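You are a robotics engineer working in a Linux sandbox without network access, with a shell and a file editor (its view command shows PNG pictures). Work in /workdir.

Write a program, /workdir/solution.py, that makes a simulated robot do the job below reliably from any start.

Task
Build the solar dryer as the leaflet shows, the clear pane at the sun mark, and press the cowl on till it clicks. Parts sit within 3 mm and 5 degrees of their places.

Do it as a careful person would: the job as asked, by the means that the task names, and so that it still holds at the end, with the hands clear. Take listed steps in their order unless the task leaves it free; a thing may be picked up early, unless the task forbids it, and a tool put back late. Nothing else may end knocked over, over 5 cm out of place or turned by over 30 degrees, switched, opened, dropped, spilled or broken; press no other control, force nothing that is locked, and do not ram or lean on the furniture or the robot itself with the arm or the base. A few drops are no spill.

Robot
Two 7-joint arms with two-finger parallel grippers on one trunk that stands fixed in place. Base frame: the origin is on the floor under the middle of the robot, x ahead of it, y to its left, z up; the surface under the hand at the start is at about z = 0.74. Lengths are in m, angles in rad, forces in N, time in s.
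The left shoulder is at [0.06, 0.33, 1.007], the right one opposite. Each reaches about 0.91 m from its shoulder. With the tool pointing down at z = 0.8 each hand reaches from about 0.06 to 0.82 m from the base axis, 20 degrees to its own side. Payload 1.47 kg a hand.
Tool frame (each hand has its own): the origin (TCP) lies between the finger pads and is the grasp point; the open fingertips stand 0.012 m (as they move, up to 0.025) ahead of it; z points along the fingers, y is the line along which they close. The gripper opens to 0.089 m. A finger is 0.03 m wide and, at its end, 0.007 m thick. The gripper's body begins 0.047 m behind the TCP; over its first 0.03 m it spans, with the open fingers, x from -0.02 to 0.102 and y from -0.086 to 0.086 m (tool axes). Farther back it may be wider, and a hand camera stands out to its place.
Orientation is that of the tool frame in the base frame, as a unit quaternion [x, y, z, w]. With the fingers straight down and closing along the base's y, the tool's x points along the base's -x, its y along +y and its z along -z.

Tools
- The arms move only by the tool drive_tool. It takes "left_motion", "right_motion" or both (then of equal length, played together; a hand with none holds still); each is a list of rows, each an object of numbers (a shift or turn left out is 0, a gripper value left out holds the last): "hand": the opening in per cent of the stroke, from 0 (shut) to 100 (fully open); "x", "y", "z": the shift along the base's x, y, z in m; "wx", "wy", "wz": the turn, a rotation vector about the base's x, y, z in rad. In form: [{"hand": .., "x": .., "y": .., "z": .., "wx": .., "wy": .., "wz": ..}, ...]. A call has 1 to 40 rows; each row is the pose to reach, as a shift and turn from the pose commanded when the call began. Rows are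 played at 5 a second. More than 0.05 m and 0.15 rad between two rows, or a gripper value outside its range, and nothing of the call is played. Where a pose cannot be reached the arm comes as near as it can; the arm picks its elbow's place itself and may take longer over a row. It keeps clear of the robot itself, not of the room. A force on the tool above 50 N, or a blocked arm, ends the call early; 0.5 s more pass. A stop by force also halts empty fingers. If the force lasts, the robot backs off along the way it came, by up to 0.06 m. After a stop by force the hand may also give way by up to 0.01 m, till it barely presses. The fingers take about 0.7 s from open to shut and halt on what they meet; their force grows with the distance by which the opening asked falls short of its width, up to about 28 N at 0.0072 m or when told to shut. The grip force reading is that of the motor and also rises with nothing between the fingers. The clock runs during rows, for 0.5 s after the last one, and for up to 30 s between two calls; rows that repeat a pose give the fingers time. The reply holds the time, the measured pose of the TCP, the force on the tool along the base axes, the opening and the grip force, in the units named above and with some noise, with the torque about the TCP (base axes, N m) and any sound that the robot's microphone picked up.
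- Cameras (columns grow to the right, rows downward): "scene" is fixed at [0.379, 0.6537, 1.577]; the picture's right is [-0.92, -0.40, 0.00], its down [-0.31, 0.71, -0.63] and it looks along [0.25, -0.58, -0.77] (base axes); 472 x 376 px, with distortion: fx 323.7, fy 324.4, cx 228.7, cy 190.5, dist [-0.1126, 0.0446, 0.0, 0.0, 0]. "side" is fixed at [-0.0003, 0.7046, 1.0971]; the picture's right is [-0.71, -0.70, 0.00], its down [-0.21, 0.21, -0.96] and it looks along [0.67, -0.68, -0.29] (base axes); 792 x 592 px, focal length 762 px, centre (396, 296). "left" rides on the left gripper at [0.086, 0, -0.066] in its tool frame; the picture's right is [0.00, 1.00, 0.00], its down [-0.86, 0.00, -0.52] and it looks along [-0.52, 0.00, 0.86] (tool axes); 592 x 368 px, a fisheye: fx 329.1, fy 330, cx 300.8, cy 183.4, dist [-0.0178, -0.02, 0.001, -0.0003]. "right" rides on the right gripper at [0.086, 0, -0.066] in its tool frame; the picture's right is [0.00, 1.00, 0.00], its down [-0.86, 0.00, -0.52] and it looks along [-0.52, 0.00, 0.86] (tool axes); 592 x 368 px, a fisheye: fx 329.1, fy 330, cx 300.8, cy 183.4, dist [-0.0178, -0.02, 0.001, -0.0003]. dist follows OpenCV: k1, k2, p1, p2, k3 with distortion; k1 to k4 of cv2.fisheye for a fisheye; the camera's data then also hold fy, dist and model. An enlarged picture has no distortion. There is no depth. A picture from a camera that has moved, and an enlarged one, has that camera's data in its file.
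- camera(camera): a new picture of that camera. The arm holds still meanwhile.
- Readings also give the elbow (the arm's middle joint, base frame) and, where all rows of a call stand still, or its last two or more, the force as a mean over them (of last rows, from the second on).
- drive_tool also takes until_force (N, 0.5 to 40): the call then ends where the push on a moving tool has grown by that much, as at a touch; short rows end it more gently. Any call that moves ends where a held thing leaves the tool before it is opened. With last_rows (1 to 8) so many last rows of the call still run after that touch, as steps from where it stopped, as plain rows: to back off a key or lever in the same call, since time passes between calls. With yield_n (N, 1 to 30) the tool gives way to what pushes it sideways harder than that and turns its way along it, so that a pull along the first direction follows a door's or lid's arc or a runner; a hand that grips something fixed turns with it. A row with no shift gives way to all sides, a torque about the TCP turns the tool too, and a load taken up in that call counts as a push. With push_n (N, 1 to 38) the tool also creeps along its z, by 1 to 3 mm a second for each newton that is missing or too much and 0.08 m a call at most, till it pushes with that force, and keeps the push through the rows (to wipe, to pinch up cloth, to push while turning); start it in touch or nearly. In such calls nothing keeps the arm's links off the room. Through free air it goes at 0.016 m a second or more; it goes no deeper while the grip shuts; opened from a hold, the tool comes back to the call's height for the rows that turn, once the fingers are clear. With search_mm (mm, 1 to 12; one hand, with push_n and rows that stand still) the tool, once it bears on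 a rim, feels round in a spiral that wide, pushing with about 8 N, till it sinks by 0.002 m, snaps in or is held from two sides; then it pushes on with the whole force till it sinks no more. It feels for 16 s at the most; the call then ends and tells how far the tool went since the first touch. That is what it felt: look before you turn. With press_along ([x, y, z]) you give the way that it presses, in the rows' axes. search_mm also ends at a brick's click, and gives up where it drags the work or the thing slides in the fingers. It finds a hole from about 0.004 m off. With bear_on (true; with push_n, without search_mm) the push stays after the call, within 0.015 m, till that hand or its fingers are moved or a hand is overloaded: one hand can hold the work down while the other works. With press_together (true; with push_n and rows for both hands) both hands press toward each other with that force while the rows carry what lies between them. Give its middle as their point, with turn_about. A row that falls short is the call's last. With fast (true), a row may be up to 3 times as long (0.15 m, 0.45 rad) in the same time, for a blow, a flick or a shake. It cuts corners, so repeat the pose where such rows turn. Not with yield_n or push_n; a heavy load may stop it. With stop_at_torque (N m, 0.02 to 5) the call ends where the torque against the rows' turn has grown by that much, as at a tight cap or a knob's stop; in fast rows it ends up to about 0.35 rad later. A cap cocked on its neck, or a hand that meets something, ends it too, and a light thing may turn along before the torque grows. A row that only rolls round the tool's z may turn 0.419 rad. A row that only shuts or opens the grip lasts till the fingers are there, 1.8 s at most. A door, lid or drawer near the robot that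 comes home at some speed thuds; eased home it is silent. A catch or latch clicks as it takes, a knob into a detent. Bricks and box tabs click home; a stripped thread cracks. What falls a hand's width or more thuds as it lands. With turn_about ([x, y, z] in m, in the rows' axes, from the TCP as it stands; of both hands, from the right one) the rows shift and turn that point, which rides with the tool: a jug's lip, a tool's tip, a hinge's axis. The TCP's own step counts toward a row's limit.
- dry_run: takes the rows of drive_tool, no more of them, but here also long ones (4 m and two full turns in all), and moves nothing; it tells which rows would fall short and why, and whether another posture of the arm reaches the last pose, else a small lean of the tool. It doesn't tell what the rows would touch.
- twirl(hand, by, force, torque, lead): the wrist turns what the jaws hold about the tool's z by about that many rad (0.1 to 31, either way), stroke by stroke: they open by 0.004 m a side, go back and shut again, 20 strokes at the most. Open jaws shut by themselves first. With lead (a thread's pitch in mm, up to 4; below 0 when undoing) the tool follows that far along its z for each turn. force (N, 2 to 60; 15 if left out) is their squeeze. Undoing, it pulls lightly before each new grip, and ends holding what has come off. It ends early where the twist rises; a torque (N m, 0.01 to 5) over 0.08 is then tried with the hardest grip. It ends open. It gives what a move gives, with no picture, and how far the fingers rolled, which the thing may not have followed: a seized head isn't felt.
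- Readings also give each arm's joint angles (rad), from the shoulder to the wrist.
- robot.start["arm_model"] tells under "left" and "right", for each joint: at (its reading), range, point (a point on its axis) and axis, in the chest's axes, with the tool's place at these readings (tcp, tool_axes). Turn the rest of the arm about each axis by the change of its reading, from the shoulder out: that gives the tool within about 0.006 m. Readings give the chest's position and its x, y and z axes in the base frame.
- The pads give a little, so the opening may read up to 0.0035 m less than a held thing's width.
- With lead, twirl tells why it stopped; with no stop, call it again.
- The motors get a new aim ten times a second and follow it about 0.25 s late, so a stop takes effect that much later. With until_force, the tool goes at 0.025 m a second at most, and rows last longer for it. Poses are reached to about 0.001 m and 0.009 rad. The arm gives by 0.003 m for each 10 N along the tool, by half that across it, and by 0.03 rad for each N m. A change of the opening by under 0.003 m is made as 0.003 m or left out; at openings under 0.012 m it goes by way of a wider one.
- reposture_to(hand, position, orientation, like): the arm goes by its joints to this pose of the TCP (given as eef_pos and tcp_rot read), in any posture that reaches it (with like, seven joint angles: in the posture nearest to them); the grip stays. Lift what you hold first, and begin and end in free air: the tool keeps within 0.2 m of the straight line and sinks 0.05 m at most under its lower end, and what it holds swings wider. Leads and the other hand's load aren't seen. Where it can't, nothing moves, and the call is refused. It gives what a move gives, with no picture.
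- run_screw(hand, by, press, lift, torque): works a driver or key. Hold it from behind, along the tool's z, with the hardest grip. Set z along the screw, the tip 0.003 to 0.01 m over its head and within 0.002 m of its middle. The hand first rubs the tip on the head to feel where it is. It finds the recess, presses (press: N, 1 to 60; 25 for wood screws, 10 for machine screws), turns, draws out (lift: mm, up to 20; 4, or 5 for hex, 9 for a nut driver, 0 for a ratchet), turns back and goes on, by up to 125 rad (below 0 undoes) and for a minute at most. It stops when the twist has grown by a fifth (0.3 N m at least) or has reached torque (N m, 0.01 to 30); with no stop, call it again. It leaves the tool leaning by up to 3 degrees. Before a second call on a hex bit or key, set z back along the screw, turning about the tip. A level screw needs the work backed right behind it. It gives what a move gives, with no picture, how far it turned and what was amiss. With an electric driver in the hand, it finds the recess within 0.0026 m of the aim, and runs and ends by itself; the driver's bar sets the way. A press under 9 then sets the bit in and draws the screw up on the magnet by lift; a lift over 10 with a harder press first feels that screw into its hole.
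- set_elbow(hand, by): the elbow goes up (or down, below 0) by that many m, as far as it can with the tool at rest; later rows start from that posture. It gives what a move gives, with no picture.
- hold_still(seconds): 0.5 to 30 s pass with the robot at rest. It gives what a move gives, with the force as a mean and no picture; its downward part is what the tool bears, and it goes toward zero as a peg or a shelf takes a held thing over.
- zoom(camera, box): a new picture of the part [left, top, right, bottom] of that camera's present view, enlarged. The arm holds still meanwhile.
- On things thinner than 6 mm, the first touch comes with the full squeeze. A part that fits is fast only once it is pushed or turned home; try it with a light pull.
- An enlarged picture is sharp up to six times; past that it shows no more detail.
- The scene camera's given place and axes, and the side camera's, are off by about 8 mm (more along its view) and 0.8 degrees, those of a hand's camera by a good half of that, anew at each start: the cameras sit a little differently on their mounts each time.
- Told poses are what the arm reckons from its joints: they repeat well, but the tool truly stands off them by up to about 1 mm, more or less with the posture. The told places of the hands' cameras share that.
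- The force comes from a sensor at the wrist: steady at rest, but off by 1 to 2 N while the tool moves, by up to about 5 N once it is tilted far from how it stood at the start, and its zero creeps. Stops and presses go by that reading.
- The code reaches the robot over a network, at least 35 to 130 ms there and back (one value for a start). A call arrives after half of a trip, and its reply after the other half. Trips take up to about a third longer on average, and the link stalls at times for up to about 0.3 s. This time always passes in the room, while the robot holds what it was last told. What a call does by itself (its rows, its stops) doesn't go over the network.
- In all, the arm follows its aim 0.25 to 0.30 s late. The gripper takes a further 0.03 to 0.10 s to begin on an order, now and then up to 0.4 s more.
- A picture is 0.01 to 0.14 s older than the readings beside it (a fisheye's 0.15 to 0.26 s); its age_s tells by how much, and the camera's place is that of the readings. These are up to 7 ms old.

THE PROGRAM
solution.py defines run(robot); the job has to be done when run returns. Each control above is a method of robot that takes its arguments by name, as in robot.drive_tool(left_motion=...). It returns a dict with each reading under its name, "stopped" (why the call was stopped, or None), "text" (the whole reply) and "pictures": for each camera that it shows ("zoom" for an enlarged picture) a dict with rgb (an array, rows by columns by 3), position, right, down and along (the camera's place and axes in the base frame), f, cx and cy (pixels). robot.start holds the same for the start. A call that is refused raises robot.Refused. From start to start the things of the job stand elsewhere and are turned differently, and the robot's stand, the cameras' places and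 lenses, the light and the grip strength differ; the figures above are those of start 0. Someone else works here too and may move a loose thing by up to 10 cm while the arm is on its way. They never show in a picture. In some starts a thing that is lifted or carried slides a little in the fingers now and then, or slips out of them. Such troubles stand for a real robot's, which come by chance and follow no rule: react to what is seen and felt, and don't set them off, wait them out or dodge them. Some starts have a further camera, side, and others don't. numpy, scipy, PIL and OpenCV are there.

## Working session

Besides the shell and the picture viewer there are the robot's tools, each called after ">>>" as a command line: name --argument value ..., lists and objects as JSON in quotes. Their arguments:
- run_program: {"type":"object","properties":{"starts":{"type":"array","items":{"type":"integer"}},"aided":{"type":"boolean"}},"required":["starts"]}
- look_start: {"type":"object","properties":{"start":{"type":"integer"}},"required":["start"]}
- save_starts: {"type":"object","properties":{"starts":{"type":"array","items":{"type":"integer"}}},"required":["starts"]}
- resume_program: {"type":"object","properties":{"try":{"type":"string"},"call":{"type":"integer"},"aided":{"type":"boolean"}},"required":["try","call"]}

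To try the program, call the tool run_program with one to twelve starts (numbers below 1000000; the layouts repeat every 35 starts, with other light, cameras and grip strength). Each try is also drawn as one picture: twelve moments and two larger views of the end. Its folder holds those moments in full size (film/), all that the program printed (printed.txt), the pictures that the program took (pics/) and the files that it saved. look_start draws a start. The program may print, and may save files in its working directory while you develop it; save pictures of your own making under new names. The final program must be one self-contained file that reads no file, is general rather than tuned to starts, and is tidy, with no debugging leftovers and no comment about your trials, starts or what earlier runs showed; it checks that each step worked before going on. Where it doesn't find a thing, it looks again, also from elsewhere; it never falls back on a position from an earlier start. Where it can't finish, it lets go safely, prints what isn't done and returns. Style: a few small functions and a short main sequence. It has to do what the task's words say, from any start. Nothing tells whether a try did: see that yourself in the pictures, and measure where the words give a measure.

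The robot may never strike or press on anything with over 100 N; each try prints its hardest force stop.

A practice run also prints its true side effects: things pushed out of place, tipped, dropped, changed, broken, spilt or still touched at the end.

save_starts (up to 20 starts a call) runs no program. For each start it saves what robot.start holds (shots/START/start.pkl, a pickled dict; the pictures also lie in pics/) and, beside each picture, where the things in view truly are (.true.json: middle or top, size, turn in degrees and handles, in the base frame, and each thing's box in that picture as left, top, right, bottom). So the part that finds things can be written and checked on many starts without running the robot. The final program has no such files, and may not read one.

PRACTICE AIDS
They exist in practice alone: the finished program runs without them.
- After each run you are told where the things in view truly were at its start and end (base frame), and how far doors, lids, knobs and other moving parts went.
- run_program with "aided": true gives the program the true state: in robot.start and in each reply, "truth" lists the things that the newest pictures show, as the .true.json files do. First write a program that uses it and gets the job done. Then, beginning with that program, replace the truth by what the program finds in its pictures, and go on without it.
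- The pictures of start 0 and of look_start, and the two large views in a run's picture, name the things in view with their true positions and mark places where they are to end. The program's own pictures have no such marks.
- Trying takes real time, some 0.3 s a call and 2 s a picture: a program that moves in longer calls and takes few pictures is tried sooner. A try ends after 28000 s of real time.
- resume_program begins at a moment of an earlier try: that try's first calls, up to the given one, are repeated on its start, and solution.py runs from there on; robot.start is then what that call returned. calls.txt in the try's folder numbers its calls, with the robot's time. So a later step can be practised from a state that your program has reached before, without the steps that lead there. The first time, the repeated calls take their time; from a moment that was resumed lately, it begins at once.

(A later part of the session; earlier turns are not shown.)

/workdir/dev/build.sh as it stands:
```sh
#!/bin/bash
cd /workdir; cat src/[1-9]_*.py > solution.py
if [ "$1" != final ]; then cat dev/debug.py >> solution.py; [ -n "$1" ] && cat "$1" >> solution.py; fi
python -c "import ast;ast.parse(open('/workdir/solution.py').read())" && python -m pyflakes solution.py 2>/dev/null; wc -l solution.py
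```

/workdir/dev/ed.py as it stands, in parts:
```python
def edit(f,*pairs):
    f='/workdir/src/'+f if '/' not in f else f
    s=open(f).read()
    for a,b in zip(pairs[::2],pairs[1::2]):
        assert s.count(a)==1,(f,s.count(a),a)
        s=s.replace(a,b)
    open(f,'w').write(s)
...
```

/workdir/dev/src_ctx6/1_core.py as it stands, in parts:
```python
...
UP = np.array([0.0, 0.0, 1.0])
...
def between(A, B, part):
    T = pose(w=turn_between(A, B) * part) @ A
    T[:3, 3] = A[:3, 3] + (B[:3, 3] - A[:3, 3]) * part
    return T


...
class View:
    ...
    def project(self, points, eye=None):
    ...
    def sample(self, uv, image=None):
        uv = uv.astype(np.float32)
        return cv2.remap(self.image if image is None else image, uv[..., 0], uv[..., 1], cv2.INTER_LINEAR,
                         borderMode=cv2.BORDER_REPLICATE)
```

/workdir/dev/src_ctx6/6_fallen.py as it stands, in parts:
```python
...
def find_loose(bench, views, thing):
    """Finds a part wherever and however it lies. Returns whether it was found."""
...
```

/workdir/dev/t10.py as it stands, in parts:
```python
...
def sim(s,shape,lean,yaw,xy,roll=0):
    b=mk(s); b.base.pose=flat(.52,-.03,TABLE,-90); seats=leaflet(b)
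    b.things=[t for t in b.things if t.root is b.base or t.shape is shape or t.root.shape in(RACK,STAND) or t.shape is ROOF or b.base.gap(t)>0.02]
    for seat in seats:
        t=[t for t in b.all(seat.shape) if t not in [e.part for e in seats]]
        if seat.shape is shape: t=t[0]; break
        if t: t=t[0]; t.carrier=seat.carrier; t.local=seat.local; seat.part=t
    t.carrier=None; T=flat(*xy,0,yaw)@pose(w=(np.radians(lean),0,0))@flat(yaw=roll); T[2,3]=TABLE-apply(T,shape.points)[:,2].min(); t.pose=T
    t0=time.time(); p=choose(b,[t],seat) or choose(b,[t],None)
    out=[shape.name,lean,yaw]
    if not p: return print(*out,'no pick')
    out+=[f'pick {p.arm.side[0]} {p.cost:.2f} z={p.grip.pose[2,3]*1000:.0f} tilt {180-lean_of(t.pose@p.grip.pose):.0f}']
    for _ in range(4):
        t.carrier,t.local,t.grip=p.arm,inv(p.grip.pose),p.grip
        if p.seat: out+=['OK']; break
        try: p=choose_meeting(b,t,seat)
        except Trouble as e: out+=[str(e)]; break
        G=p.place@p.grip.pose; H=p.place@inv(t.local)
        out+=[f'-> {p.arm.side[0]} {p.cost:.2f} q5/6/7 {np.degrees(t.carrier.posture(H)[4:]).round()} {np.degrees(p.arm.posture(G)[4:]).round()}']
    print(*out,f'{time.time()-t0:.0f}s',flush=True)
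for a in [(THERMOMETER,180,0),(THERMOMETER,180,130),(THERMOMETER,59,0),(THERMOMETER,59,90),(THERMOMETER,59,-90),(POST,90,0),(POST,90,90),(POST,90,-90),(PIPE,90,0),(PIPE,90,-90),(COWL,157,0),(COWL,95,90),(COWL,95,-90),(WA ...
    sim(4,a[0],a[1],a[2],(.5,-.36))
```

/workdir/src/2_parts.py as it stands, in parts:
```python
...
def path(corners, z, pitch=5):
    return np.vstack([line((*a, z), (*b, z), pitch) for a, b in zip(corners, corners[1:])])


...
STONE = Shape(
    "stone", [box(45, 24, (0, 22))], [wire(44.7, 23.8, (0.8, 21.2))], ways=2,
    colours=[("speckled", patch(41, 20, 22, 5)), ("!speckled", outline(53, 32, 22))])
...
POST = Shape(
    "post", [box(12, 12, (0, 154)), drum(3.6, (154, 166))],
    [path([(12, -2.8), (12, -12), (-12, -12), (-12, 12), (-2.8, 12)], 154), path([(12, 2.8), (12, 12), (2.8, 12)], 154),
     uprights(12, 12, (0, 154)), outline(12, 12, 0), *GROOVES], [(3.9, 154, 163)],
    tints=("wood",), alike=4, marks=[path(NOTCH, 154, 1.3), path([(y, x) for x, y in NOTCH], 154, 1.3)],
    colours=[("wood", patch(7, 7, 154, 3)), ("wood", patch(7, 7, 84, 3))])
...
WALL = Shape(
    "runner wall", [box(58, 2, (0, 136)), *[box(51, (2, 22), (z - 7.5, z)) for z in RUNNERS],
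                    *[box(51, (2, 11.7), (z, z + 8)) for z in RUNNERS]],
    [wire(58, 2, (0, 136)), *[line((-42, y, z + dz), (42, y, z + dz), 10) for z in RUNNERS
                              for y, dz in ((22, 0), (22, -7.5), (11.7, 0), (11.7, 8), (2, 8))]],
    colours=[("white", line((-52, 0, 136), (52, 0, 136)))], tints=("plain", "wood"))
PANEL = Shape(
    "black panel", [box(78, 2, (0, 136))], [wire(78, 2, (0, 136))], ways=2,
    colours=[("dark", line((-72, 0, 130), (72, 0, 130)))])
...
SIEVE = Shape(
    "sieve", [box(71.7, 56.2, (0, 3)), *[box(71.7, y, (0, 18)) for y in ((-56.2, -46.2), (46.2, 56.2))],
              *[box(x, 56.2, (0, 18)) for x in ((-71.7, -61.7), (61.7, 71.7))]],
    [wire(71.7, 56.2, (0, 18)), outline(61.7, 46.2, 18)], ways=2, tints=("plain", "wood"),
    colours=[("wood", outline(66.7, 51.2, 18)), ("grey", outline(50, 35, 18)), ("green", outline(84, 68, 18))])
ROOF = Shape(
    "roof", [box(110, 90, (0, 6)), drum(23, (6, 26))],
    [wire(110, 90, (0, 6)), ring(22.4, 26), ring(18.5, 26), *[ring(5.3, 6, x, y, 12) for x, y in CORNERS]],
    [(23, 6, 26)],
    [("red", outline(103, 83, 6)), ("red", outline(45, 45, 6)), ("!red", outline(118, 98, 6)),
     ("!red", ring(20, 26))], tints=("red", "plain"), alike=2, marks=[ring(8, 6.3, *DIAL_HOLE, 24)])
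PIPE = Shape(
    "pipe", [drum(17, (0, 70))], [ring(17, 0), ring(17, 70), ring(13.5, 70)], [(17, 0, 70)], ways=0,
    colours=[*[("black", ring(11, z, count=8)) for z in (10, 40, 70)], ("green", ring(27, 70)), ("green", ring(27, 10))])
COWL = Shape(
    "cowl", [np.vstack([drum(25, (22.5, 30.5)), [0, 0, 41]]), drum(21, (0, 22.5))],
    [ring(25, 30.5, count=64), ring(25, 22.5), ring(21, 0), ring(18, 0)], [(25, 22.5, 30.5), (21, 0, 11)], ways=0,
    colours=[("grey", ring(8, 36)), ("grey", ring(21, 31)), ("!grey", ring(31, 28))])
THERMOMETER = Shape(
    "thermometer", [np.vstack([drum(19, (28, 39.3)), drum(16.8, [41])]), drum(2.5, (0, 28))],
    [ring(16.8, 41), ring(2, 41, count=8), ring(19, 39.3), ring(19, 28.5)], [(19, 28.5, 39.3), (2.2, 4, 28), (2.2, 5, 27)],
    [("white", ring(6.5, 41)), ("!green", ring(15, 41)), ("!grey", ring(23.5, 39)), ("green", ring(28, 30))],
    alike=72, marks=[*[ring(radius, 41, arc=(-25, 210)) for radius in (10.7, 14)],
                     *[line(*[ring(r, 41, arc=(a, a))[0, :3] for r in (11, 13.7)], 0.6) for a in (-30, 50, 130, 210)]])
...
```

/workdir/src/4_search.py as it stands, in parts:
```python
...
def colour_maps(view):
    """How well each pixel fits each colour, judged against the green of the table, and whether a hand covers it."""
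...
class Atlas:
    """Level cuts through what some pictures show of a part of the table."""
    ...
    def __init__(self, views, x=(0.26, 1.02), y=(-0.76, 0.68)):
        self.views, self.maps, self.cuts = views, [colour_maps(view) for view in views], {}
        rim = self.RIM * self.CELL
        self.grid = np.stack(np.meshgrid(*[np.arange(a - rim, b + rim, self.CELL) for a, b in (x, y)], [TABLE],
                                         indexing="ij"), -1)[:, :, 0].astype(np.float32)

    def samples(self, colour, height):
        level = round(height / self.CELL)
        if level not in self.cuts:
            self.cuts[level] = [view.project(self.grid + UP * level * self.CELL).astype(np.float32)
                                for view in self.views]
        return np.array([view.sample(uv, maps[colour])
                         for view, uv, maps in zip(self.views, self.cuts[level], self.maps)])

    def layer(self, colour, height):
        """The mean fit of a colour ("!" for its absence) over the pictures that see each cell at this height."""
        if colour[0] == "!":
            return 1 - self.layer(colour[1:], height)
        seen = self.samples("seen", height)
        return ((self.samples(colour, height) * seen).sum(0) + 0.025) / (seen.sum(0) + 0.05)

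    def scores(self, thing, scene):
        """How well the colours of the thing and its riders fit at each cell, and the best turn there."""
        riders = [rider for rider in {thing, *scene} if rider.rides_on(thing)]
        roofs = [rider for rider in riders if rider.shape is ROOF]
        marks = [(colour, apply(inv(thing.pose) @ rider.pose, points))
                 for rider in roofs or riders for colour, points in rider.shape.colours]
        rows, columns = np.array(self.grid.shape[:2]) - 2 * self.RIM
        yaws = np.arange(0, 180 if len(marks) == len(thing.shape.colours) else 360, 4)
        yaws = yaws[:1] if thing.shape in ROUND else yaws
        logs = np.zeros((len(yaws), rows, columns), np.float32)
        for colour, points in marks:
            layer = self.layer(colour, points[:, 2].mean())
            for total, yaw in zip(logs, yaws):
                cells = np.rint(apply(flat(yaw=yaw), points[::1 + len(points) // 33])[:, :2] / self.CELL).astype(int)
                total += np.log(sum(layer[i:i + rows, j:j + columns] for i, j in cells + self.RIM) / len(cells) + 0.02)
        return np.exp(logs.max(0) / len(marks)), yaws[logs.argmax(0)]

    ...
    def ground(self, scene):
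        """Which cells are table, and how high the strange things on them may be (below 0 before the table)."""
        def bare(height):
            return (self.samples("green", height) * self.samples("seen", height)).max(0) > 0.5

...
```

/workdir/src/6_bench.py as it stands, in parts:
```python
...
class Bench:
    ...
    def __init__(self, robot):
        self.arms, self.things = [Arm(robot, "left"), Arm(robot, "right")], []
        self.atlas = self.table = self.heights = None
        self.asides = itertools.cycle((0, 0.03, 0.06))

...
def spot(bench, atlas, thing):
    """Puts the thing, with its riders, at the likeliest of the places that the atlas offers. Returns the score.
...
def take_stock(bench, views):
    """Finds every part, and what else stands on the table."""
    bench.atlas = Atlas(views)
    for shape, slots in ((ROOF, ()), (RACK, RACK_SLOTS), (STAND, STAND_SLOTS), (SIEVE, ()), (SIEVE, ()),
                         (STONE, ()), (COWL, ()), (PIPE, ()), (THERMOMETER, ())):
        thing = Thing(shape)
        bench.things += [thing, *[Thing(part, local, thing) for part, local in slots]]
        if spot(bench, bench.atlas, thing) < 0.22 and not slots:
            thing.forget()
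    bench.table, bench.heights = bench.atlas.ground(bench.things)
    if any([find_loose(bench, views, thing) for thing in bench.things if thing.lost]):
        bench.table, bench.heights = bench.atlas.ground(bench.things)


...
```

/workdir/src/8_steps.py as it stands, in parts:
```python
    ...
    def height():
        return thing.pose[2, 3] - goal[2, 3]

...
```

View /workdir/dev/m.png

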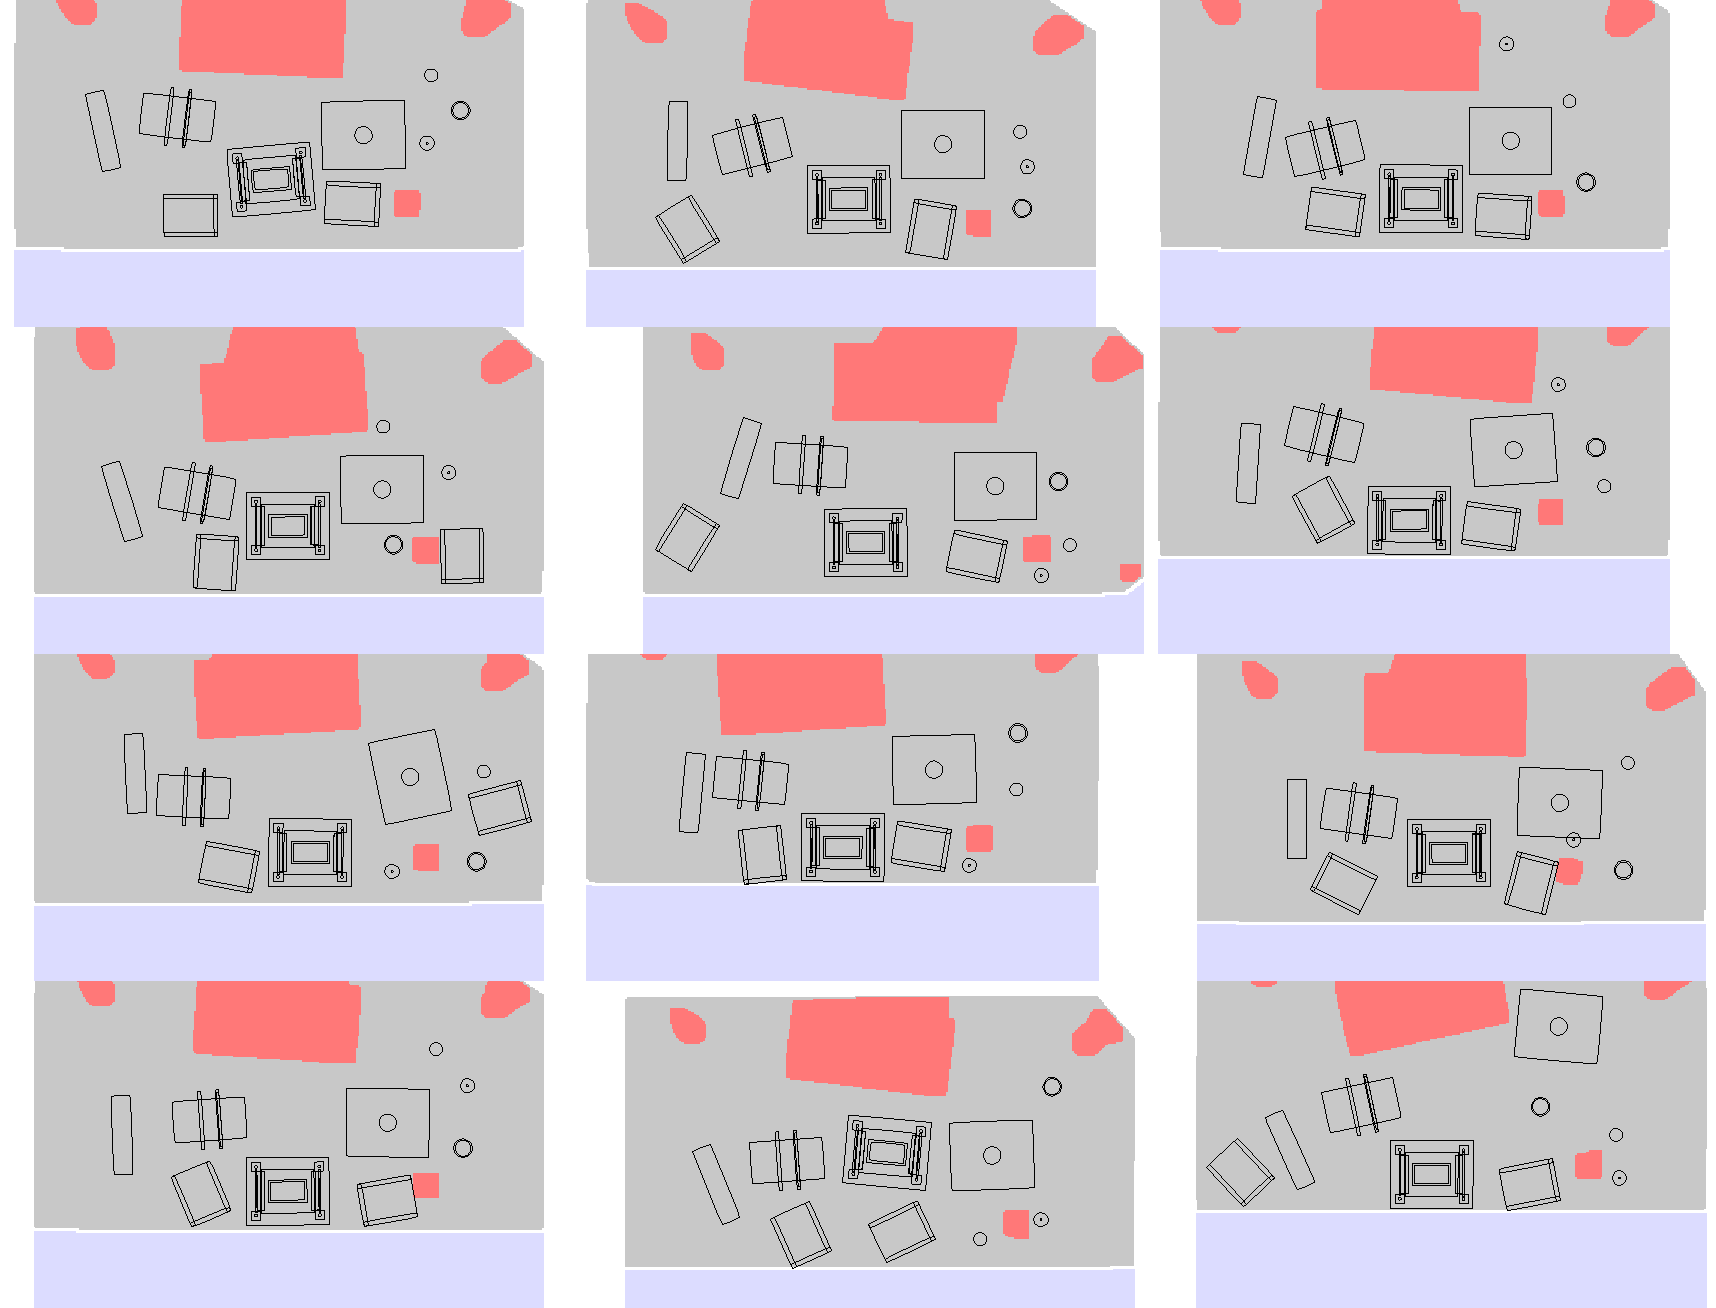

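```bash
cd /workdir && sed -i 's/inv(p.grip.pose),p.grip/inv(p.grip.held),p.grip/' dev/t10.py && python - <<'EOF'
s=open('dev/t10.py').read()
s=s[:s.index('for a in [')]+'''for a in [(THERMOMETER,180,0),(THERMOMETER,90,0),(THERMOMETER,90,90),(THERMOMETER,90,-90),(THERMOMETER,90,180),(THERMOMETER,59,90),(POST,90,90),(PIPE,90,0),(COWL,157,0),(WALL,90,0),(WALL,90,90),(WALL,-90,0),(WALL,-90,90),(WALL,-80,45),(PANEL,40,0),(PANEL,80,0),(ROOF,180,0),(ROOF,163,0),(SIEVE,180,0),(STONE,90,0),(SIEVE,60,0)]:
    sim(4,a[0],a[1],a[2],(.5,-.36))
'''
open('dev/t10.py','w').write(s)
EOF
(timeout 550 python dev/t10.py > /tmp/t10.txt 2>&1 &) ; timeout 500 python dev/t11.py 021_start19:353 021_start17:428; sleep 60; cat /tmp/t10.txt
```

```text
021_start19 353 thermometer    close 0.34 e=0.58 [ 507. -319.  761.] -> [ 489. -322.  762.] lean 96 yaw 94 19s
021_start17 428 thermometer    close 0.27 e=0.48 [ 839. -440.  757.] -> [ 854. -440.  757.] lean 91 yaw -94 19s
thermometer 180 0 pick r 0.16 z=-12 tilt 10 -> l 0.08 q5/6/7 [106.  74. 109.] [108.  71. -45.] OK 9s
thermometer 90 0 pick r 3.16 z=58 tilt 40 OK 10s
thermometer 90 90 pick r 3.06 z=58 tilt 40 OK 1s
thermometer 90 -90 pick r 0.19 z=6 tilt 18 -> l 0.07 q5/6/7 [58. 39. 79.] [ 54.  40. -47.] OK 7s
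thermometer 90 180 pick r 0.19 z=6 tilt 0 -> l 0.07 q5/6/7 [55. 56. 89.] [ 53.  57. -52.] OK 28s
thermometer 59 90 pick r 1.17 z=59 tilt 38 OK 2s
post 90 90 pick r 0.37 z=35 tilt 0 -> l 0.00 q5/6/7 [ 53.  49. -87.] [48. 58. -8.] OK 1s
pipe 90 0 pick r 0.73 z=61 tilt 40 OK 9s
cowl 157 0 pick r 0.16 z=-12 tilt 10 -> l 0.00 q5/6/7 [104.  86.  20.] [107.  83. -51.] OK 8s
runner wall 90 0 pick r 0.27 z=40 tilt 0 -> l 0.83 q5/6/7 [133.  22.  45.] [138.  19.  51.] OK 1s
runner wall 90 90 pick r 0.17 z=40 tilt 10 -> l 0.38 q5/6/7 [50. 90.  5.] [  50.   94. -151.] OK 1s
runner wall -90 0 pick r 1.28 z=-9 tilt 52 -> l 0.00 q5/6/7 [ 99.  83. -53.] [100.  81. -53.] OK 1s
runner wall -90 90 pick r 1.48 z=119 tilt 52 -> l 0.00 q5/6/7 [29. 42. 99.] [36. 41. 86.] OK 1s
runner wall -80 45 pick r 1.45 z=145 tilt 42 -> l 0.00 q5/6/7 [90. 90. 79.] [  91.   88. -101.] -> r 0.01 q5/6/7 [  87.   87. -102.] [87. 87. 77.] OK 1s
black panel 40 0 pick r 0.26 z=133 tilt 43 OK 0s
black panel 80 0 pick r 1.17 z=145 tilt 42 -> l 0.00 q5/6/7 [48. 56. 80.] [  48.   55. -100.] -> r 0.00 q5/6/7 [ 34.  43. -91.] [36. 41. 86.] OK 1s
roof 180 0 pick r 1.28 z=-9 tilt 52 -> l 0.06 q5/6/7 [  78.  121. -105.] [ 80. 114.  -9.] OK 3s
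roof 163 0 pick r 0.81 z=3 tilt 73 -> l 0.06 q5/6/7 [  78.  120. -106.] [ 80. 114.  -9.] OK 3s
sieve 180 0 no pick
stone 90 0 pick r 0.17 z=11 tilt 0 the stone cannot be handed over 1s
sieve 60 0 pick r 1.11 z=33 tilt 61 OK 1s
```

```bash
cd /workdir && dev/build.sh
```

```text
2122 solution.py
```

>>> run_program --starts '[17,19,6,2,1,8,38,40,42,44,45,47]' --aided true

```text
start 17: the simulator could not run this start; take another

start 19: the simulator could not run this start; take another

start 6: the program did not end by itself; ended at 63 s after 41 calls; force stops 0; side effects: none; picture: runs/022_start6/film.png
truly, at the start (base frame, m): dryer base middle [0.696, -0.042, 0.753], turned -91.0 degrees; heat stone middle [0.76, 0.474, 0.751], turned -13.0 degrees; grooved post middle [0.599, 0.356, 0.829], turned -91.0 degrees; grooved post middle [0.654, 0.356, 0.829], turned 89.0 degrees; grooved post middle [0.709, 0.355, 0.829], turned -1.0 degrees; grooved post middle [0.764, 0.355, 0.829], turned -91.0 degrees; runner wall middle [0.701, 0.279, 0.813], turned 174.0 degrees; runner wall middle [0.684, 0.109, 0.813], turned -6.0 degrees; black panel middle [0.695, 0.216, 0.814], turned -6.0 degrees; clear pane middle [0.69, 0.169, 0.814], turned -6.0 degrees; drying sieve middle [0.509, 0.128, 0.749], turned -83.0 degrees; drying sieve middle [0.511, -0.156, 0.749], turned 179.0 degrees; dryer roof middle [0.711, -0.304, 0.753], turned 86.0 degrees; chimney pipe middle [0.718, -0.482, 0.775], turned 113.0 degrees; stem thermometer middle [0.475, -0.338, 0.76], turned 23.0 degrees; chimney cowl middle [0.633, -0.477, 0.76], turned -53.0 degrees
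truly, at the end (base frame, m): dryer base middle [0.696, -0.042, 0.753], turned -91.0 degrees; heat stone middle [0.76, 0.474, 0.751], turned -13.0 degrees; grooved post middle [0.599, 0.356, 0.829], turned -91.0 degrees; grooved post middle [0.654, 0.356, 0.829], turned 89.0 degrees; grooved post middle [0.709, 0.355, 0.829], turned -1.0 degrees; grooved post middle [0.764, 0.355, 0.829], turned -91.0 degrees; runner wall middle [0.701, 0.279, 0.813], turned 174.0 degrees; runner wall middle [0.684, 0.109, 0.813], turned -6.0 degrees; black panel middle [0.695, 0.216, 0.814], turned -6.0 degrees; clear pane middle [0.69, 0.169, 0.814], turned -6.0 degrees; drying sieve middle [0.509, 0.128, 0.749], turned -83.0 degrees; drying sieve middle [0.511, -0.156, 0.749], turned 179.0 degrees; dryer roof middle [0.711, -0.304, 0.753], turned 86.0 degrees; chimney pipe middle [0.718, -0.482, 0.775], turned 113.0 degrees; stem thermometer middle [0.475, -0.338, 0.76], turned 23.0 degrees; chimney cowl middle [0.633, -0.477, 0.76], turned -53.0 degrees

start 2: the program ran to its end; ended at 1222 s after 627 calls; force stops 0; side effects: none; picture: runs/022_start2/film.png
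truly, at the start (base frame, m): dryer base middle [0.629, -0.103, 0.753], turned -82.0 degrees; heat stone middle [0.751, 0.387, 0.751], turned -95.0 degrees; grooved post middle [0.502, 0.3, 0.829], turned -90.0 degrees; grooved post middle [0.558, 0.3, 0.829], turned 90.0 degrees; grooved post middle [0.612, 0.3, 0.829], turned 0.0 degrees; grooved post middle [0.667, 0.3, 0.829], turned -90.0 degrees; runner wall middle [0.632, 0.23, 0.813], turned -168.0 degrees; runner wall middle [0.669, 0.063, 0.813], turned 12.0 degrees; black panel middle [0.646, 0.168, 0.814], turned 12.0 degrees; clear pane middle [0.656, 0.121, 0.814], turned 12.0 degrees; drying sieve middle [0.445, 0.147, 0.749], turned -75.0 degrees; drying sieve middle [0.414, -0.309, 0.749], turned -76.0 degrees; dryer roof middle [0.61, -0.356, 0.753], turned -87.0 degrees; chimney pipe middle [0.455, -0.537, 0.775], turned 65.0 degrees; stem thermometer middle [0.879, -0.461, 0.761], turned 160.0 degrees; chimney cowl middle [0.328, -0.509, 0.76], turned 40.0 degrees
truly, at the end (base frame, m): dryer base middle [0.505, -0.09, 0.753], turned -100.0 degrees; heat stone middle [0.505, -0.091, 0.773], turned -100.0 degrees; grooved post middle [0.583, -0.018, 0.831], turned 170.0 degrees; grooved post middle [0.456, 0.005, 0.831], turned -100.0 degrees; grooved post middle [0.427, -0.163, 0.831], turned -10.0 degrees; grooved post middle [0.555, -0.185, 0.831], turned 80.0 degrees; runner wall middle [0.492, -0.164, 0.83], turned 170.0 degrees; runner wall middle [0.518, -0.016, 0.83], turned -10.0 degrees; black panel middle [0.569, -0.101, 0.83], turned -100.0 degrees; clear pane middle [0.441, -0.079, 0.83], turned 80.0 degrees; drying sieve middle [0.506, -0.09, 0.815], turned -100.0 degrees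; drying sieve middle [0.506, -0.09, 0.859], turned -100.0 degrees; dryer roof middle [0.506, -0.09, 0.915], turned -100.0 degrees; chimney pipe middle [0.507, -0.09, 0.944], turned 86.0 degrees; stem thermometer middle [0.466, -0.144, 0.901], turned -100.0 degrees; chimney cowl middle [0.507, -0.09, 0.989], turned 40.0 degrees
[380] Trying again: the lower sieve does not sit right.
[624] The solar dryer is built.

start 1: the program ran to its end; ended at 1438 s after 715 calls; force stops 0; side effects: none; picture: runs/022_start1/film.png
truly, at the start (base frame, m): dryer base middle [0.549, -0.058, 0.753], turned -91.0 degrees; heat stone middle [0.666, 0.394, 0.751], turned -37.0 degrees; grooved post middle [0.392, 0.348, 0.829], turned -91.0 degrees; grooved post middle [0.447, 0.347, 0.829], turned 89.0 degrees; grooved post middle [0.502, 0.346, 0.829], turned -1.0 degrees; grooved post middle [0.557, 0.345, 0.829], turned -91.0 degrees; runner wall middle [0.627, 0.276, 0.813], turned 175.0 degrees; runner wall middle [0.613, 0.105, 0.813], turned -5.0 degrees; black panel middle [0.622, 0.213, 0.814], turned -5.0 degrees; clear pane middle [0.618, 0.165, 0.814], turned -5.0 degrees; drying sieve middle [0.422, 0.21, 0.749], turned -156.0 degrees; drying sieve middle [0.359, -0.271, 0.749], turned 62.0 degrees; dryer roof middle [0.576, -0.313, 0.753], turned -91.0 degrees; chimney pipe middle [0.374, -0.502, 0.775], turned 73.0 degrees; stem thermometer middle [0.576, -0.478, 0.761], turned -90.0 degrees; chimney cowl middle [0.75, -0.384, 0.76], turned 124.0 degrees
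truly, at the end (base frame, m): dryer base middle [0.549, -0.058, 0.753], turned -91.0 degrees; heat stone middle [0.55, -0.058, 0.773], turned -91.0 degrees; grooved post middle [0.486, 0.028, 0.831], turned -91.0 degrees; grooved post middle [0.483, -0.142, 0.831], turned -1.0 degrees; grooved post middle [0.616, 0.026, 0.831], turned 179.0 degrees; grooved post middle [0.613, -0.144, 0.831], turned 90.0 degrees; runner wall middle [0.548, -0.133, 0.83], turned 179.0 degrees; runner wall middle [0.55, 0.017, 0.83], turned -1.0 degrees; black panel middle [0.614, -0.06, 0.83], turned -91.0 degrees; clear pane middle [0.484, -0.058, 0.83], turned -91.0 degrees; drying sieve middle [0.55, -0.058, 0.859], turned -91.0 degrees; drying sieve middle [0.55, -0.058, 0.815], turned 89.0 degrees; dryer roof middle [0.55, -0.058, 0.915], turned -91.0 degrees; chimney pipe middle [0.55, -0.057, 0.944], turned 82.0 degrees; stem thermometer middle [0.519, -0.118, 0.901], turned -91.0 degrees; chimney cowl middle [0.55, -0.057, 0.989], turned 130.0 degrees
[97] Trying again: the post slipped out.
[170] Trying again: the post could not be gripped the right way.
[472] Trying again: the lower sieve does not sit right.
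[713] The solar dryer is built.

start 8: the program ran to its end; ended at 1595 s after 806 calls; force stops 0; side effects: none; picture: runs/022_start8/film.png
truly, at the start (base frame, m): dryer base middle [0.647, -0.099, 0.753], turned -90.0 degrees; heat stone middle [0.485, -0.063, 0.751], turned -51.0 degrees; grooved post middle [0.66, 0.351, 0.829], turned -107.0 degrees; grooved post middle [0.713, 0.335, 0.829], turned 73.0 degrees; grooved post middle [0.765, 0.319, 0.829], turned -17.0 degrees; grooved post middle [0.818, 0.303, 0.829], turned -107.0 degrees; runner wall middle [0.711, 0.229, 0.813], turned 175.0 degrees; runner wall middle [0.697, 0.058, 0.813], turned -5.0 degrees; black panel middle [0.705, 0.166, 0.814], turned -5.0 degrees; clear pane middle [0.702, 0.118, 0.814], turned -5.0 degrees; drying sieve middle [0.528, 0.136, 0.749], turned 3.0 degrees; drying sieve middle [0.503, -0.343, 0.749], turned -92.0 degrees; dryer roof middle [0.715, -0.361, 0.753], turned -79.0 degrees; chimney pipe middle [0.837, -0.53, 0.775], turned 45.0 degrees; stem thermometer middle [0.519, -0.22, 0.761], turned 12.0 degrees; chimney cowl middle [0.591, -0.615, 0.76], turned 28.0 degrees
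truly, at the end (base frame, m): dryer base middle [0.565, -0.089, 0.753], turned -90.0 degrees; heat stone middle [0.565, -0.089, 0.773], turned 90.0 degrees; grooved post middle [0.631, -0.174, 0.831], turned 90.0 degrees; grooved post middle [0.631, -0.004, 0.831], turned 180.0 degrees; grooved post middle [0.5, -0.175, 0.831], turned 0.0 degrees; grooved post middle [0.501, -0.004, 0.831], turned -91.0 degrees; runner wall middle [0.566, -0.165, 0.83], turned -180.0 degrees; runner wall middle [0.566, -0.014, 0.83], turned 0.0 degrees; black panel middle [0.631, -0.089, 0.83], turned -90.0 degrees; clear pane middle [0.5, -0.09, 0.83], turned -90.0 degrees; drying sieve middle [0.564, -0.089, 0.859], turned 91.0 degrees; drying sieve middle [0.567, -0.09, 0.815], turned 90.0 degrees; dryer roof middle [0.566, -0.088, 0.915], turned -90.0 degrees; chimney pipe middle [0.566, -0.088, 0.944], turned 55.0 degrees; stem thermometer middle [0.536, -0.148, 0.901], turned -90.0 degrees; chimney cowl middle [0.566, -0.088, 0.989], turned 38.0 degrees
[92] Trying again: the base was not gripped.
[467] Trying again: the lower sieve did not go in.
[600] Trying again: the roof slipped out.
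[639] Trying again: the roof slipped out.
[803] The solar dryer is built.

start 38: the simulator could not run this start; take another

start 40: the simulator could not run this start; take another

start 42: the simulator could not run this start; take another

start 44: the program ran to its end; ended at 1297 s after 637 calls; force stops 0; side effects: none; picture: runs/022_start44/film.png
truly, at the start (base frame, m): dryer base middle [0.692, -0.139, 0.753], turned -94.0 degrees; heat stone middle [0.417, 0.207, 0.751], turned -1.0 degrees; grooved post middle [0.469, 0.277, 0.829], turned -83.0 degrees; grooved post middle [0.524, 0.284, 0.829], turned 97.0 degrees; grooved post middle [0.578, 0.29, 0.829], turned 7.0 degrees; grooved post middle [0.633, 0.297, 0.829], turned -83.0 degrees; runner wall middle [0.669, 0.187, 0.813], turned -180.0 degrees; runner wall middle [0.67, 0.016, 0.813], turned 0.0 degrees; black panel middle [0.67, 0.124, 0.814], turned 0.0 degrees; clear pane middle [0.67, 0.076, 0.814], turned 0.0 degrees; drying sieve middle [0.455, -0.011, 0.749], turned -94.0 degrees; drying sieve middle [0.502, -0.272, 0.749], turned -88.0 degrees; dryer roof middle [0.683, -0.42, 0.753], turned 91.0 degrees; chimney pipe middle [0.574, -0.606, 0.775], turned 141.0 degrees; stem thermometer middle [0.539, -0.398, 0.761], turned 63.0 degrees; chimney cowl middle [0.445, -0.603, 0.76], turned 136.0 degrees
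truly, at the end (base frame, m): dryer base middle [0.609, -0.136, 0.753], turned -100.0 degrees; heat stone middle [0.609, -0.137, 0.773], turned 80.0 degrees; grooved post middle [0.56, -0.041, 0.831], turned -100.0 degrees; grooved post middle [0.531, -0.208, 0.831], turned -10.0 degrees; grooved post middle [0.659, -0.231, 0.831], turned 81.0 degrees; grooved post middle [0.688, -0.064, 0.831], turned 170.0 degrees; runner wall middle [0.597, -0.21, 0.83], turned 170.0 degrees; runner wall middle [0.623, -0.063, 0.83], turned -10.0 degrees; black panel middle [0.673, -0.148, 0.83], turned 80.0 degrees; clear pane middle [0.546, -0.125, 0.83], turned 80.0 degrees; drying sieve middle [0.61, -0.137, 0.815], turned -100.0 degrees; drying sieve middle [0.609, -0.136, 0.859], turned -100.0 degrees; dryer roof middle [0.609, -0.136, 0.915], turned -100.0 degrees; chimney pipe middle [0.61, -0.136, 0.944], turned 141.0 degrees; stem thermometer middle [0.57, -0.19, 0.901], turned -100.0 degrees; chimney cowl middle [0.61, -0.136, 0.989], turned 135.0 degrees
[634] The solar dryer is built.

start 45: the program ran to its end; ended at 1100 s after 578 calls; force stops 0; side effects: none; picture: runs/022_start45/film.png
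truly, at the start (base frame, m): dryer base middle [0.422, -0.055, 0.753], turned 84.0 degrees; heat stone middle [0.426, 0.466, 0.751], turned 26.0 degrees; grooved post middle [0.483, 0.366, 0.829], turned -85.0 degrees; grooved post middle [0.538, 0.371, 0.829], turned 95.0 degrees; grooved post middle [0.593, 0.375, 0.829], turned 5.0 degrees; grooved post middle [0.648, 0.379, 0.829], turned -85.0 degrees; runner wall middle [0.534, 0.284, 0.813], turned -175.0 degrees; runner wall middle [0.548, 0.114, 0.813], turned 5.0 degrees; black panel middle [0.539, 0.221, 0.814], turned 5.0 degrees; clear pane middle [0.543, 0.174, 0.814], turned 5.0 degrees; drying sieve middle [0.362, 0.183, 0.749], turned -81.0 degrees; drying sieve middle [0.357, -0.293, 0.749], turned -96.0 degrees; dryer roof middle [0.557, -0.314, 0.753], turned -88.0 degrees; chimney pipe middle [0.564, -0.511, 0.775], turned 3.0 degrees; stem thermometer middle [0.46, -0.516, 0.761], turned -26.0 degrees; chimney cowl middle [0.719, -0.415, 0.76], turned -115.0 degrees
truly, at the end (base frame, m): dryer base middle [0.43, -0.045, 0.753], turned -90.0 degrees; heat stone middle [0.43, -0.045, 0.773], turned -90.0 degrees; grooved post middle [0.365, 0.04, 0.831], turned -91.0 degrees; grooved post middle [0.365, -0.13, 0.831], turned 0.0 degrees; grooved post middle [0.495, 0.04, 0.831], turned 180.0 degrees; grooved post middle [0.495, -0.13, 0.831], turned 90.0 degrees; runner wall middle [0.43, -0.12, 0.83], turned 180.0 degrees; runner wall middle [0.43, 0.029, 0.83], turned 0.0 degrees; black panel middle [0.495, -0.045, 0.83], turned -90.0 degrees; clear pane middle [0.364, -0.045, 0.83], turned -90.0 degrees; drying sieve middle [0.431, -0.045, 0.815], turned -90.0 degrees; drying sieve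 middle [0.432, -0.045, 0.859], turned 90.0 degrees; dryer roof middle [0.431, -0.044, 0.915], turned -90.0 degrees; chimney pipe middle [0.431, -0.044, 0.944], turned -7.0 degrees; stem thermometer middle [0.401, -0.104, 0.901], turned -90.0 degrees; chimney cowl middle [0.431, -0.044, 0.989], turned -105.0 degrees
[576] The solar dryer is built.

start 47: the simulator could not run this start; take another
```

```bash
cd /workdir; ls -la runs | tail -16; for s in 6 17 19 38; do echo == $s; ls runs/022_start$s 2>/dev/null | head; cat runs/022_start$s/printed.txt 2>/dev/null | tail -5; tail -3 runs/022_start$s/calls.txt 2>/dev/null | cut -c1-200; done; free -m; df -h /workdir /tmp; du -sh runs; cat /sys/fs/cgroup/memory.events /sys/fs/cgroup/memory.peak /sys/fs/cgroup/memory.max 2>/dev/null; dmesg 2>/dev/null | tail -5
```

```text
drwxr-xr-x  4 agent agent 4096 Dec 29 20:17 021_start17
drwxr-xr-x  4 agent agent 4096 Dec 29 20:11 021_start18
drwxr-xr-x  4 agent agent 4096 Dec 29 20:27 021_start19
drwxr-xr-x  4 agent agent 4096 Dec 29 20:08 021_start4
drwxr-xr-x  4 agent agent 4096 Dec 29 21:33 022_start1
drwxr-xr-x  4 agent agent 4096 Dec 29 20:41 022_start17
drwxr-xr-x  4 agent agent 4096 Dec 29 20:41 022_start19
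drwxr-xr-x  4 agent agent 4096 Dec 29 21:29 022_start2
drwxr-xr-x  4 agent agent 4096 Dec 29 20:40 022_start38
drwxr-xr-x  4 agent agent 4096 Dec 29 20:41 022_start40
drwxr-xr-x  4 agent agent 4096 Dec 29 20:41 022_start42
drwxr-xr-x  4 agent agent 4096 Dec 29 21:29 022_start44
drwxr-xr-x  4 agent agent 4096 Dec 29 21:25 022_start45
drwxr-xr-x  4 agent agent 4096 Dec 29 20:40 022_start47
drwxr-xr-x  4 agent agent 4096 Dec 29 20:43 022_start6
drwxr-xr-x  4 agent agent 4096 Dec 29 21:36 022_start8
== 6
calls.txt
film
film.png
pics
printed.txt
solution.py
39 59.9 s reposture_to
40 60.3 s zoom
41 63.1 s reposture_to
== 17
pics
printed.txt
solution.py
== 19
pics
printed.txt
solution.py
== 38
pics
printed.txt
solution.py
               total        used        free      shared  buff/cache   available
Mem:            3984         352        3589          13         273        3631
Swap:              0           0           0
Filesystem      Size  Used Avail Use% Mounted on
/dev/vda        252G  4.9G   77G   7% /
/dev/vda        252G  4.9G   77G   7% /
3.4G	runs
```

```bash
cd /workdir && cat > /tmp/e3.py <<'EOF'
import sys; sys.path.insert(0,'dev'); from ed import *
between('4_search.py', "    def samples(self", "    def scores(self", '''    def samples(self, colour, height):
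        """For each picture: how well the colour fits each cell at this height, and whether the cell is seen."""
        cuts = (view.project(self.grid + UP * height) for view in self.views)
        return np.stack([[view.sample(uv, maps[name]) for name in (colour, "seen")]
                         for view, uv, maps in zip(self.views, cuts, self.maps)], axis=1)

    def layer(self, colour, height):
        """The mean fit of a colour ("!" for its absence) over the pictures that see each cell at this height."""
        if colour[0] == "!":
            return 1 - self.layer(colour[1:], height)
        fits, seen = self.samples(colour, height)
        return ((fits * seen).sum(0) + 0.025) / (seen.sum(0) + 0.05)

''')
edit('4_search.py', "self.views, self.maps, self.cuts = views, [colour_maps(view) for view in views], {}", "self.views, self.maps = views, [colour_maps(view) for view in views]",
"""(self.samples("green", height) * self.samples("seen", height)).max(0) > 0.5""", """self.samples("green", height).prod(0).max(0) > 0.5""",
"""        logs = np.zeros((len(yaws), rows, columns), np.float32)
        for colour, points in marks:
            layer = self.layer(colour, points[:, 2].mean())
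""", """        logs, layers = np.zeros((len(yaws), rows, columns), np.float32), functools.cache(self.layer)
        for colour, points in marks:
            layer = layers(colour, round(points[:, 2].mean(), 3))
""")
edit('6_bench.py', """    bench.atlas = Atlas(views)
""", """    atlas = Atlas(views)
""", "if spot(bench, bench.atlas, thing) < 0.22", "if spot(bench, atlas, thing) < 0.22",
"""    bench.table, bench.heights = bench.atlas.ground(bench.things)
    if any([find_loose(bench, views, thing) for thing in bench.things if thing.lost]):
        bench.table, bench.heights = bench.atlas.ground(bench.things)""",
"""    bench.table, bench.heights = atlas.ground(bench.things)
    if any([find_loose(bench, views, thing) for thing in bench.things if thing.lost]):
        bench.table, bench.heights = atlas.ground(bench.things)""",
"""        self.atlas = self.table = self.heights = None
""", """        self.atlas, self.table, self.heights = Atlas([]), None, None
""")
EOF
python /tmp/e3.py; python dev/t15.py; dev/l.sh 022_start2 335 420 | grep -v "fit#.*post"
```

```text
import 96 MB peak 96 MB now 1s
loaded 152 MB peak 143 MB now 1s
base 304 MB peak 150 MB now 4s
stock 456 MB peak 211 MB now 26s
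ground 456 MB peak 226 MB now 27s
traces 456 MB peak 250 MB now 33s
[335 620s] fit#182 base + lr 0.60 d= -0.4 -1.0 0 0 0 0.2
[335 620s] fit#183 base + l 0.78 d= 0.2 0.3 -0.7 0 0 -0.2
[335 620s] fit#184 base + r 0.64 d= -0.1 -0.5 0.1 0 -0.1 0.1
[335 620s] fit#187.. best black panel 0.75 d= -0.5 0.1 -2.8 0 -0.2 -0.1
[342 640s] IN black panel True rel goal 0.6 0 1.2 0 0 0 F [0.1 1.2 0. ] calls 7
[347 644s] fit#191 base + lr 0.52 d= 0 0.1 0 0 0 0
[347 644s] fit#192 base + l 0.71 d= 0.3 -0.1 -0.4 0 -0.1 0
[347 644s] fit#193 base + r 0.63 d= -0.4 -0.4 -0.5 0 -0.1 0.1
[347 644s] fit#194 black panel lr 0.51 d= 0 0 -0.7 0 0 -0.1
[347 644s] SEATED black panel True 0.7 0.1 0.5 0 0 0
[348 651s] MOUNT lower sieve
[348 651s] plan upper sieve left cost 0.22 pick [ 363. -316. 775.] hd -76 tilt 18 put [455. -76. 884.] hd -100
[348 651s] plan upper sieve right cost 0.25 pick [392. 145. 773.] hd 104 tilt 10 put [456. -70. 883.] hd 80
[348 651s] plan lower sieve right cost 1.21 pick [396. 131. 773.] hd 104 tilt 10 put [454. -85. 839.] hd 80
[352 663s] fit#195 sieve + r 0.76 d= 0.2 0.3 0 0 0 0.1
[352 663s] plan lower sieve right cost 1.06 pick [396. 131. 773.] hd 105 tilt 10 put [454. -85. 839.] hd 80
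[355 670s] fit#196 sieve + r 0.88 d= 0.1 -0.4 0 0 0 0
[357 676s] took, width 0.0099
[358 678s] way [396 131 835] [409 156 835] [409 156 835] [388 114 835] [388 114 987] [302 -58 987]
[365 690s] lookout 7 458.2 87.7 993.7 180.0 29.0 80.0
[369 696s] fit#197 base + rl 0.47 d= -1.2 0.1 0 0 0 0.1
[369 696s] fit#198 base + r 0.55 d= 0.2 0.8 -0.4 0.2 0 -0.1
[369 696s] fit#199 base + l 0.61 d= 0.1 -0.4 -0.3 0 -0.1 0.1
[369 696s] fit#204.. best sieve 0.78 d= -0.1 -0.3 -0.5 -0.5 0 -0.1
[374 713s] IN lower sieve True rel goal 0.1 -1.0 0.3 -0.3 0 0.1 F [0.7 0.8 1.3] calls 5
[379 718s] fit#208 base + rl 0.53 d= 0 -0.8 0 0 0 0.1
[379 718s] fit#209 base + r 0.65 d= 0.1 0.2 -0.6 0 0 0
[379 718s] fit#210 base + l 0.67 d= 0.2 -0.1 -0.2 0.1 -0.1 -0.1
[379 718s] fit#211 sieve rl 0.61 d= -2.8 -0.2 -0.3 0.2 0 -0.1
[379 718s] SEATED lower sieve False -2.9 -1.3 0 -0.1 0 0.1
[380 724s] !! Trying again: the lower sieve does not sit right.
[385 732s] fit#212 base + r 0.67 d= -0.1 0.2 0 0 0 0.1
[385 732s] fit#213 base + r 0.67 d= 0 0.1 0 0 0 0
[385 732s] MOUNT lower sieve
[385 732s] plan lower sieve left cost 1.03 pick [456. -81. 838.] hd -100 tilt 10 put [455. -78. 838.] hd -100
[388 741s] fit#214 base + l 0.63 d= 0.9 -0.5 0 0 0 -0.2
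[388 741s] fit#215 sieve l 0.68 d= 2.1 0 0 0.1 0 -0.1
[388 741s] plan lower sieve left cost 0.84 pick [456. -80. 838.] hd -100 tilt 10 put [455. -79. 838.] hd -100
[391 748s] fit#216 base + l 0.70 d= 0.2 0.2 0 0 0 0
[391 748s] fit#217 sieve l 0.74 d= 0.2 -0.1 0.1 -0.2 0 0
[393 754s] took, width 0.0099
[395 762s] way [304 -53 843] [304 -53 843] [304 -53 843] [303 -52 843]
[397 764s] lookout 5 399.5 -242.8 993.5 -180.0 29.0 -100.0
[401 770s] fit#218 base + lr 0.54 d= 0.8 0 0 0 0 0.2
[401 770s] fit#219 base + l 0.59 d= -0.2 0 -0.5 0.1 0 -0.2
[401 770s] fit#220 base + r 0.57 d= -0.4 0.2 -0.2 0 0 0.2
[401 770s] fit#225.. best sieve 0.75 d= 0.1 0.2 0.5 0 0 -0.1
[408 790s] IN lower sieve True rel goal 0.2 -0.3 0.2 0 -0.1 0 F [ 0.3 1. -0.2] calls 7
[413 794s] fit#229 base + lr 0.56 d= -0.1 -0.1 0 0 0 0
[413 794s] fit#230 base + l 0.69 d= 0.1 -0.1 -0.2 0 -0.1 -0.1
[413 794s] fit#231 base + r 0.65 d= -0.4 0.6 -0.6 0.1 -0.1 0.2
[413 794s] fit#232 sieve lr 0.62 d= -0.2 -0.1 0 0.1 -0.1 0.1
[413 794s] SEATED lower sieve True 0 -0.6 0.2 0.2 -0.2 0.1
[414 800s] MOUNT upper sieve
[414 800s] plan upper sieve left cost 0.22 pick [ 363. -316. 775.] hd -76 tilt 18 put [455. -77. 885.] hd -100
[418 806s] fit#233 sieve + l 0.75 d= -1.0 0.2 0 0 0 -0.1
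[418 806s] plan upper sieve left cost 0.07 pick [ 363. -317. 775.] hd -76 tilt 18 put [455. -77. 885.] hd -100
```

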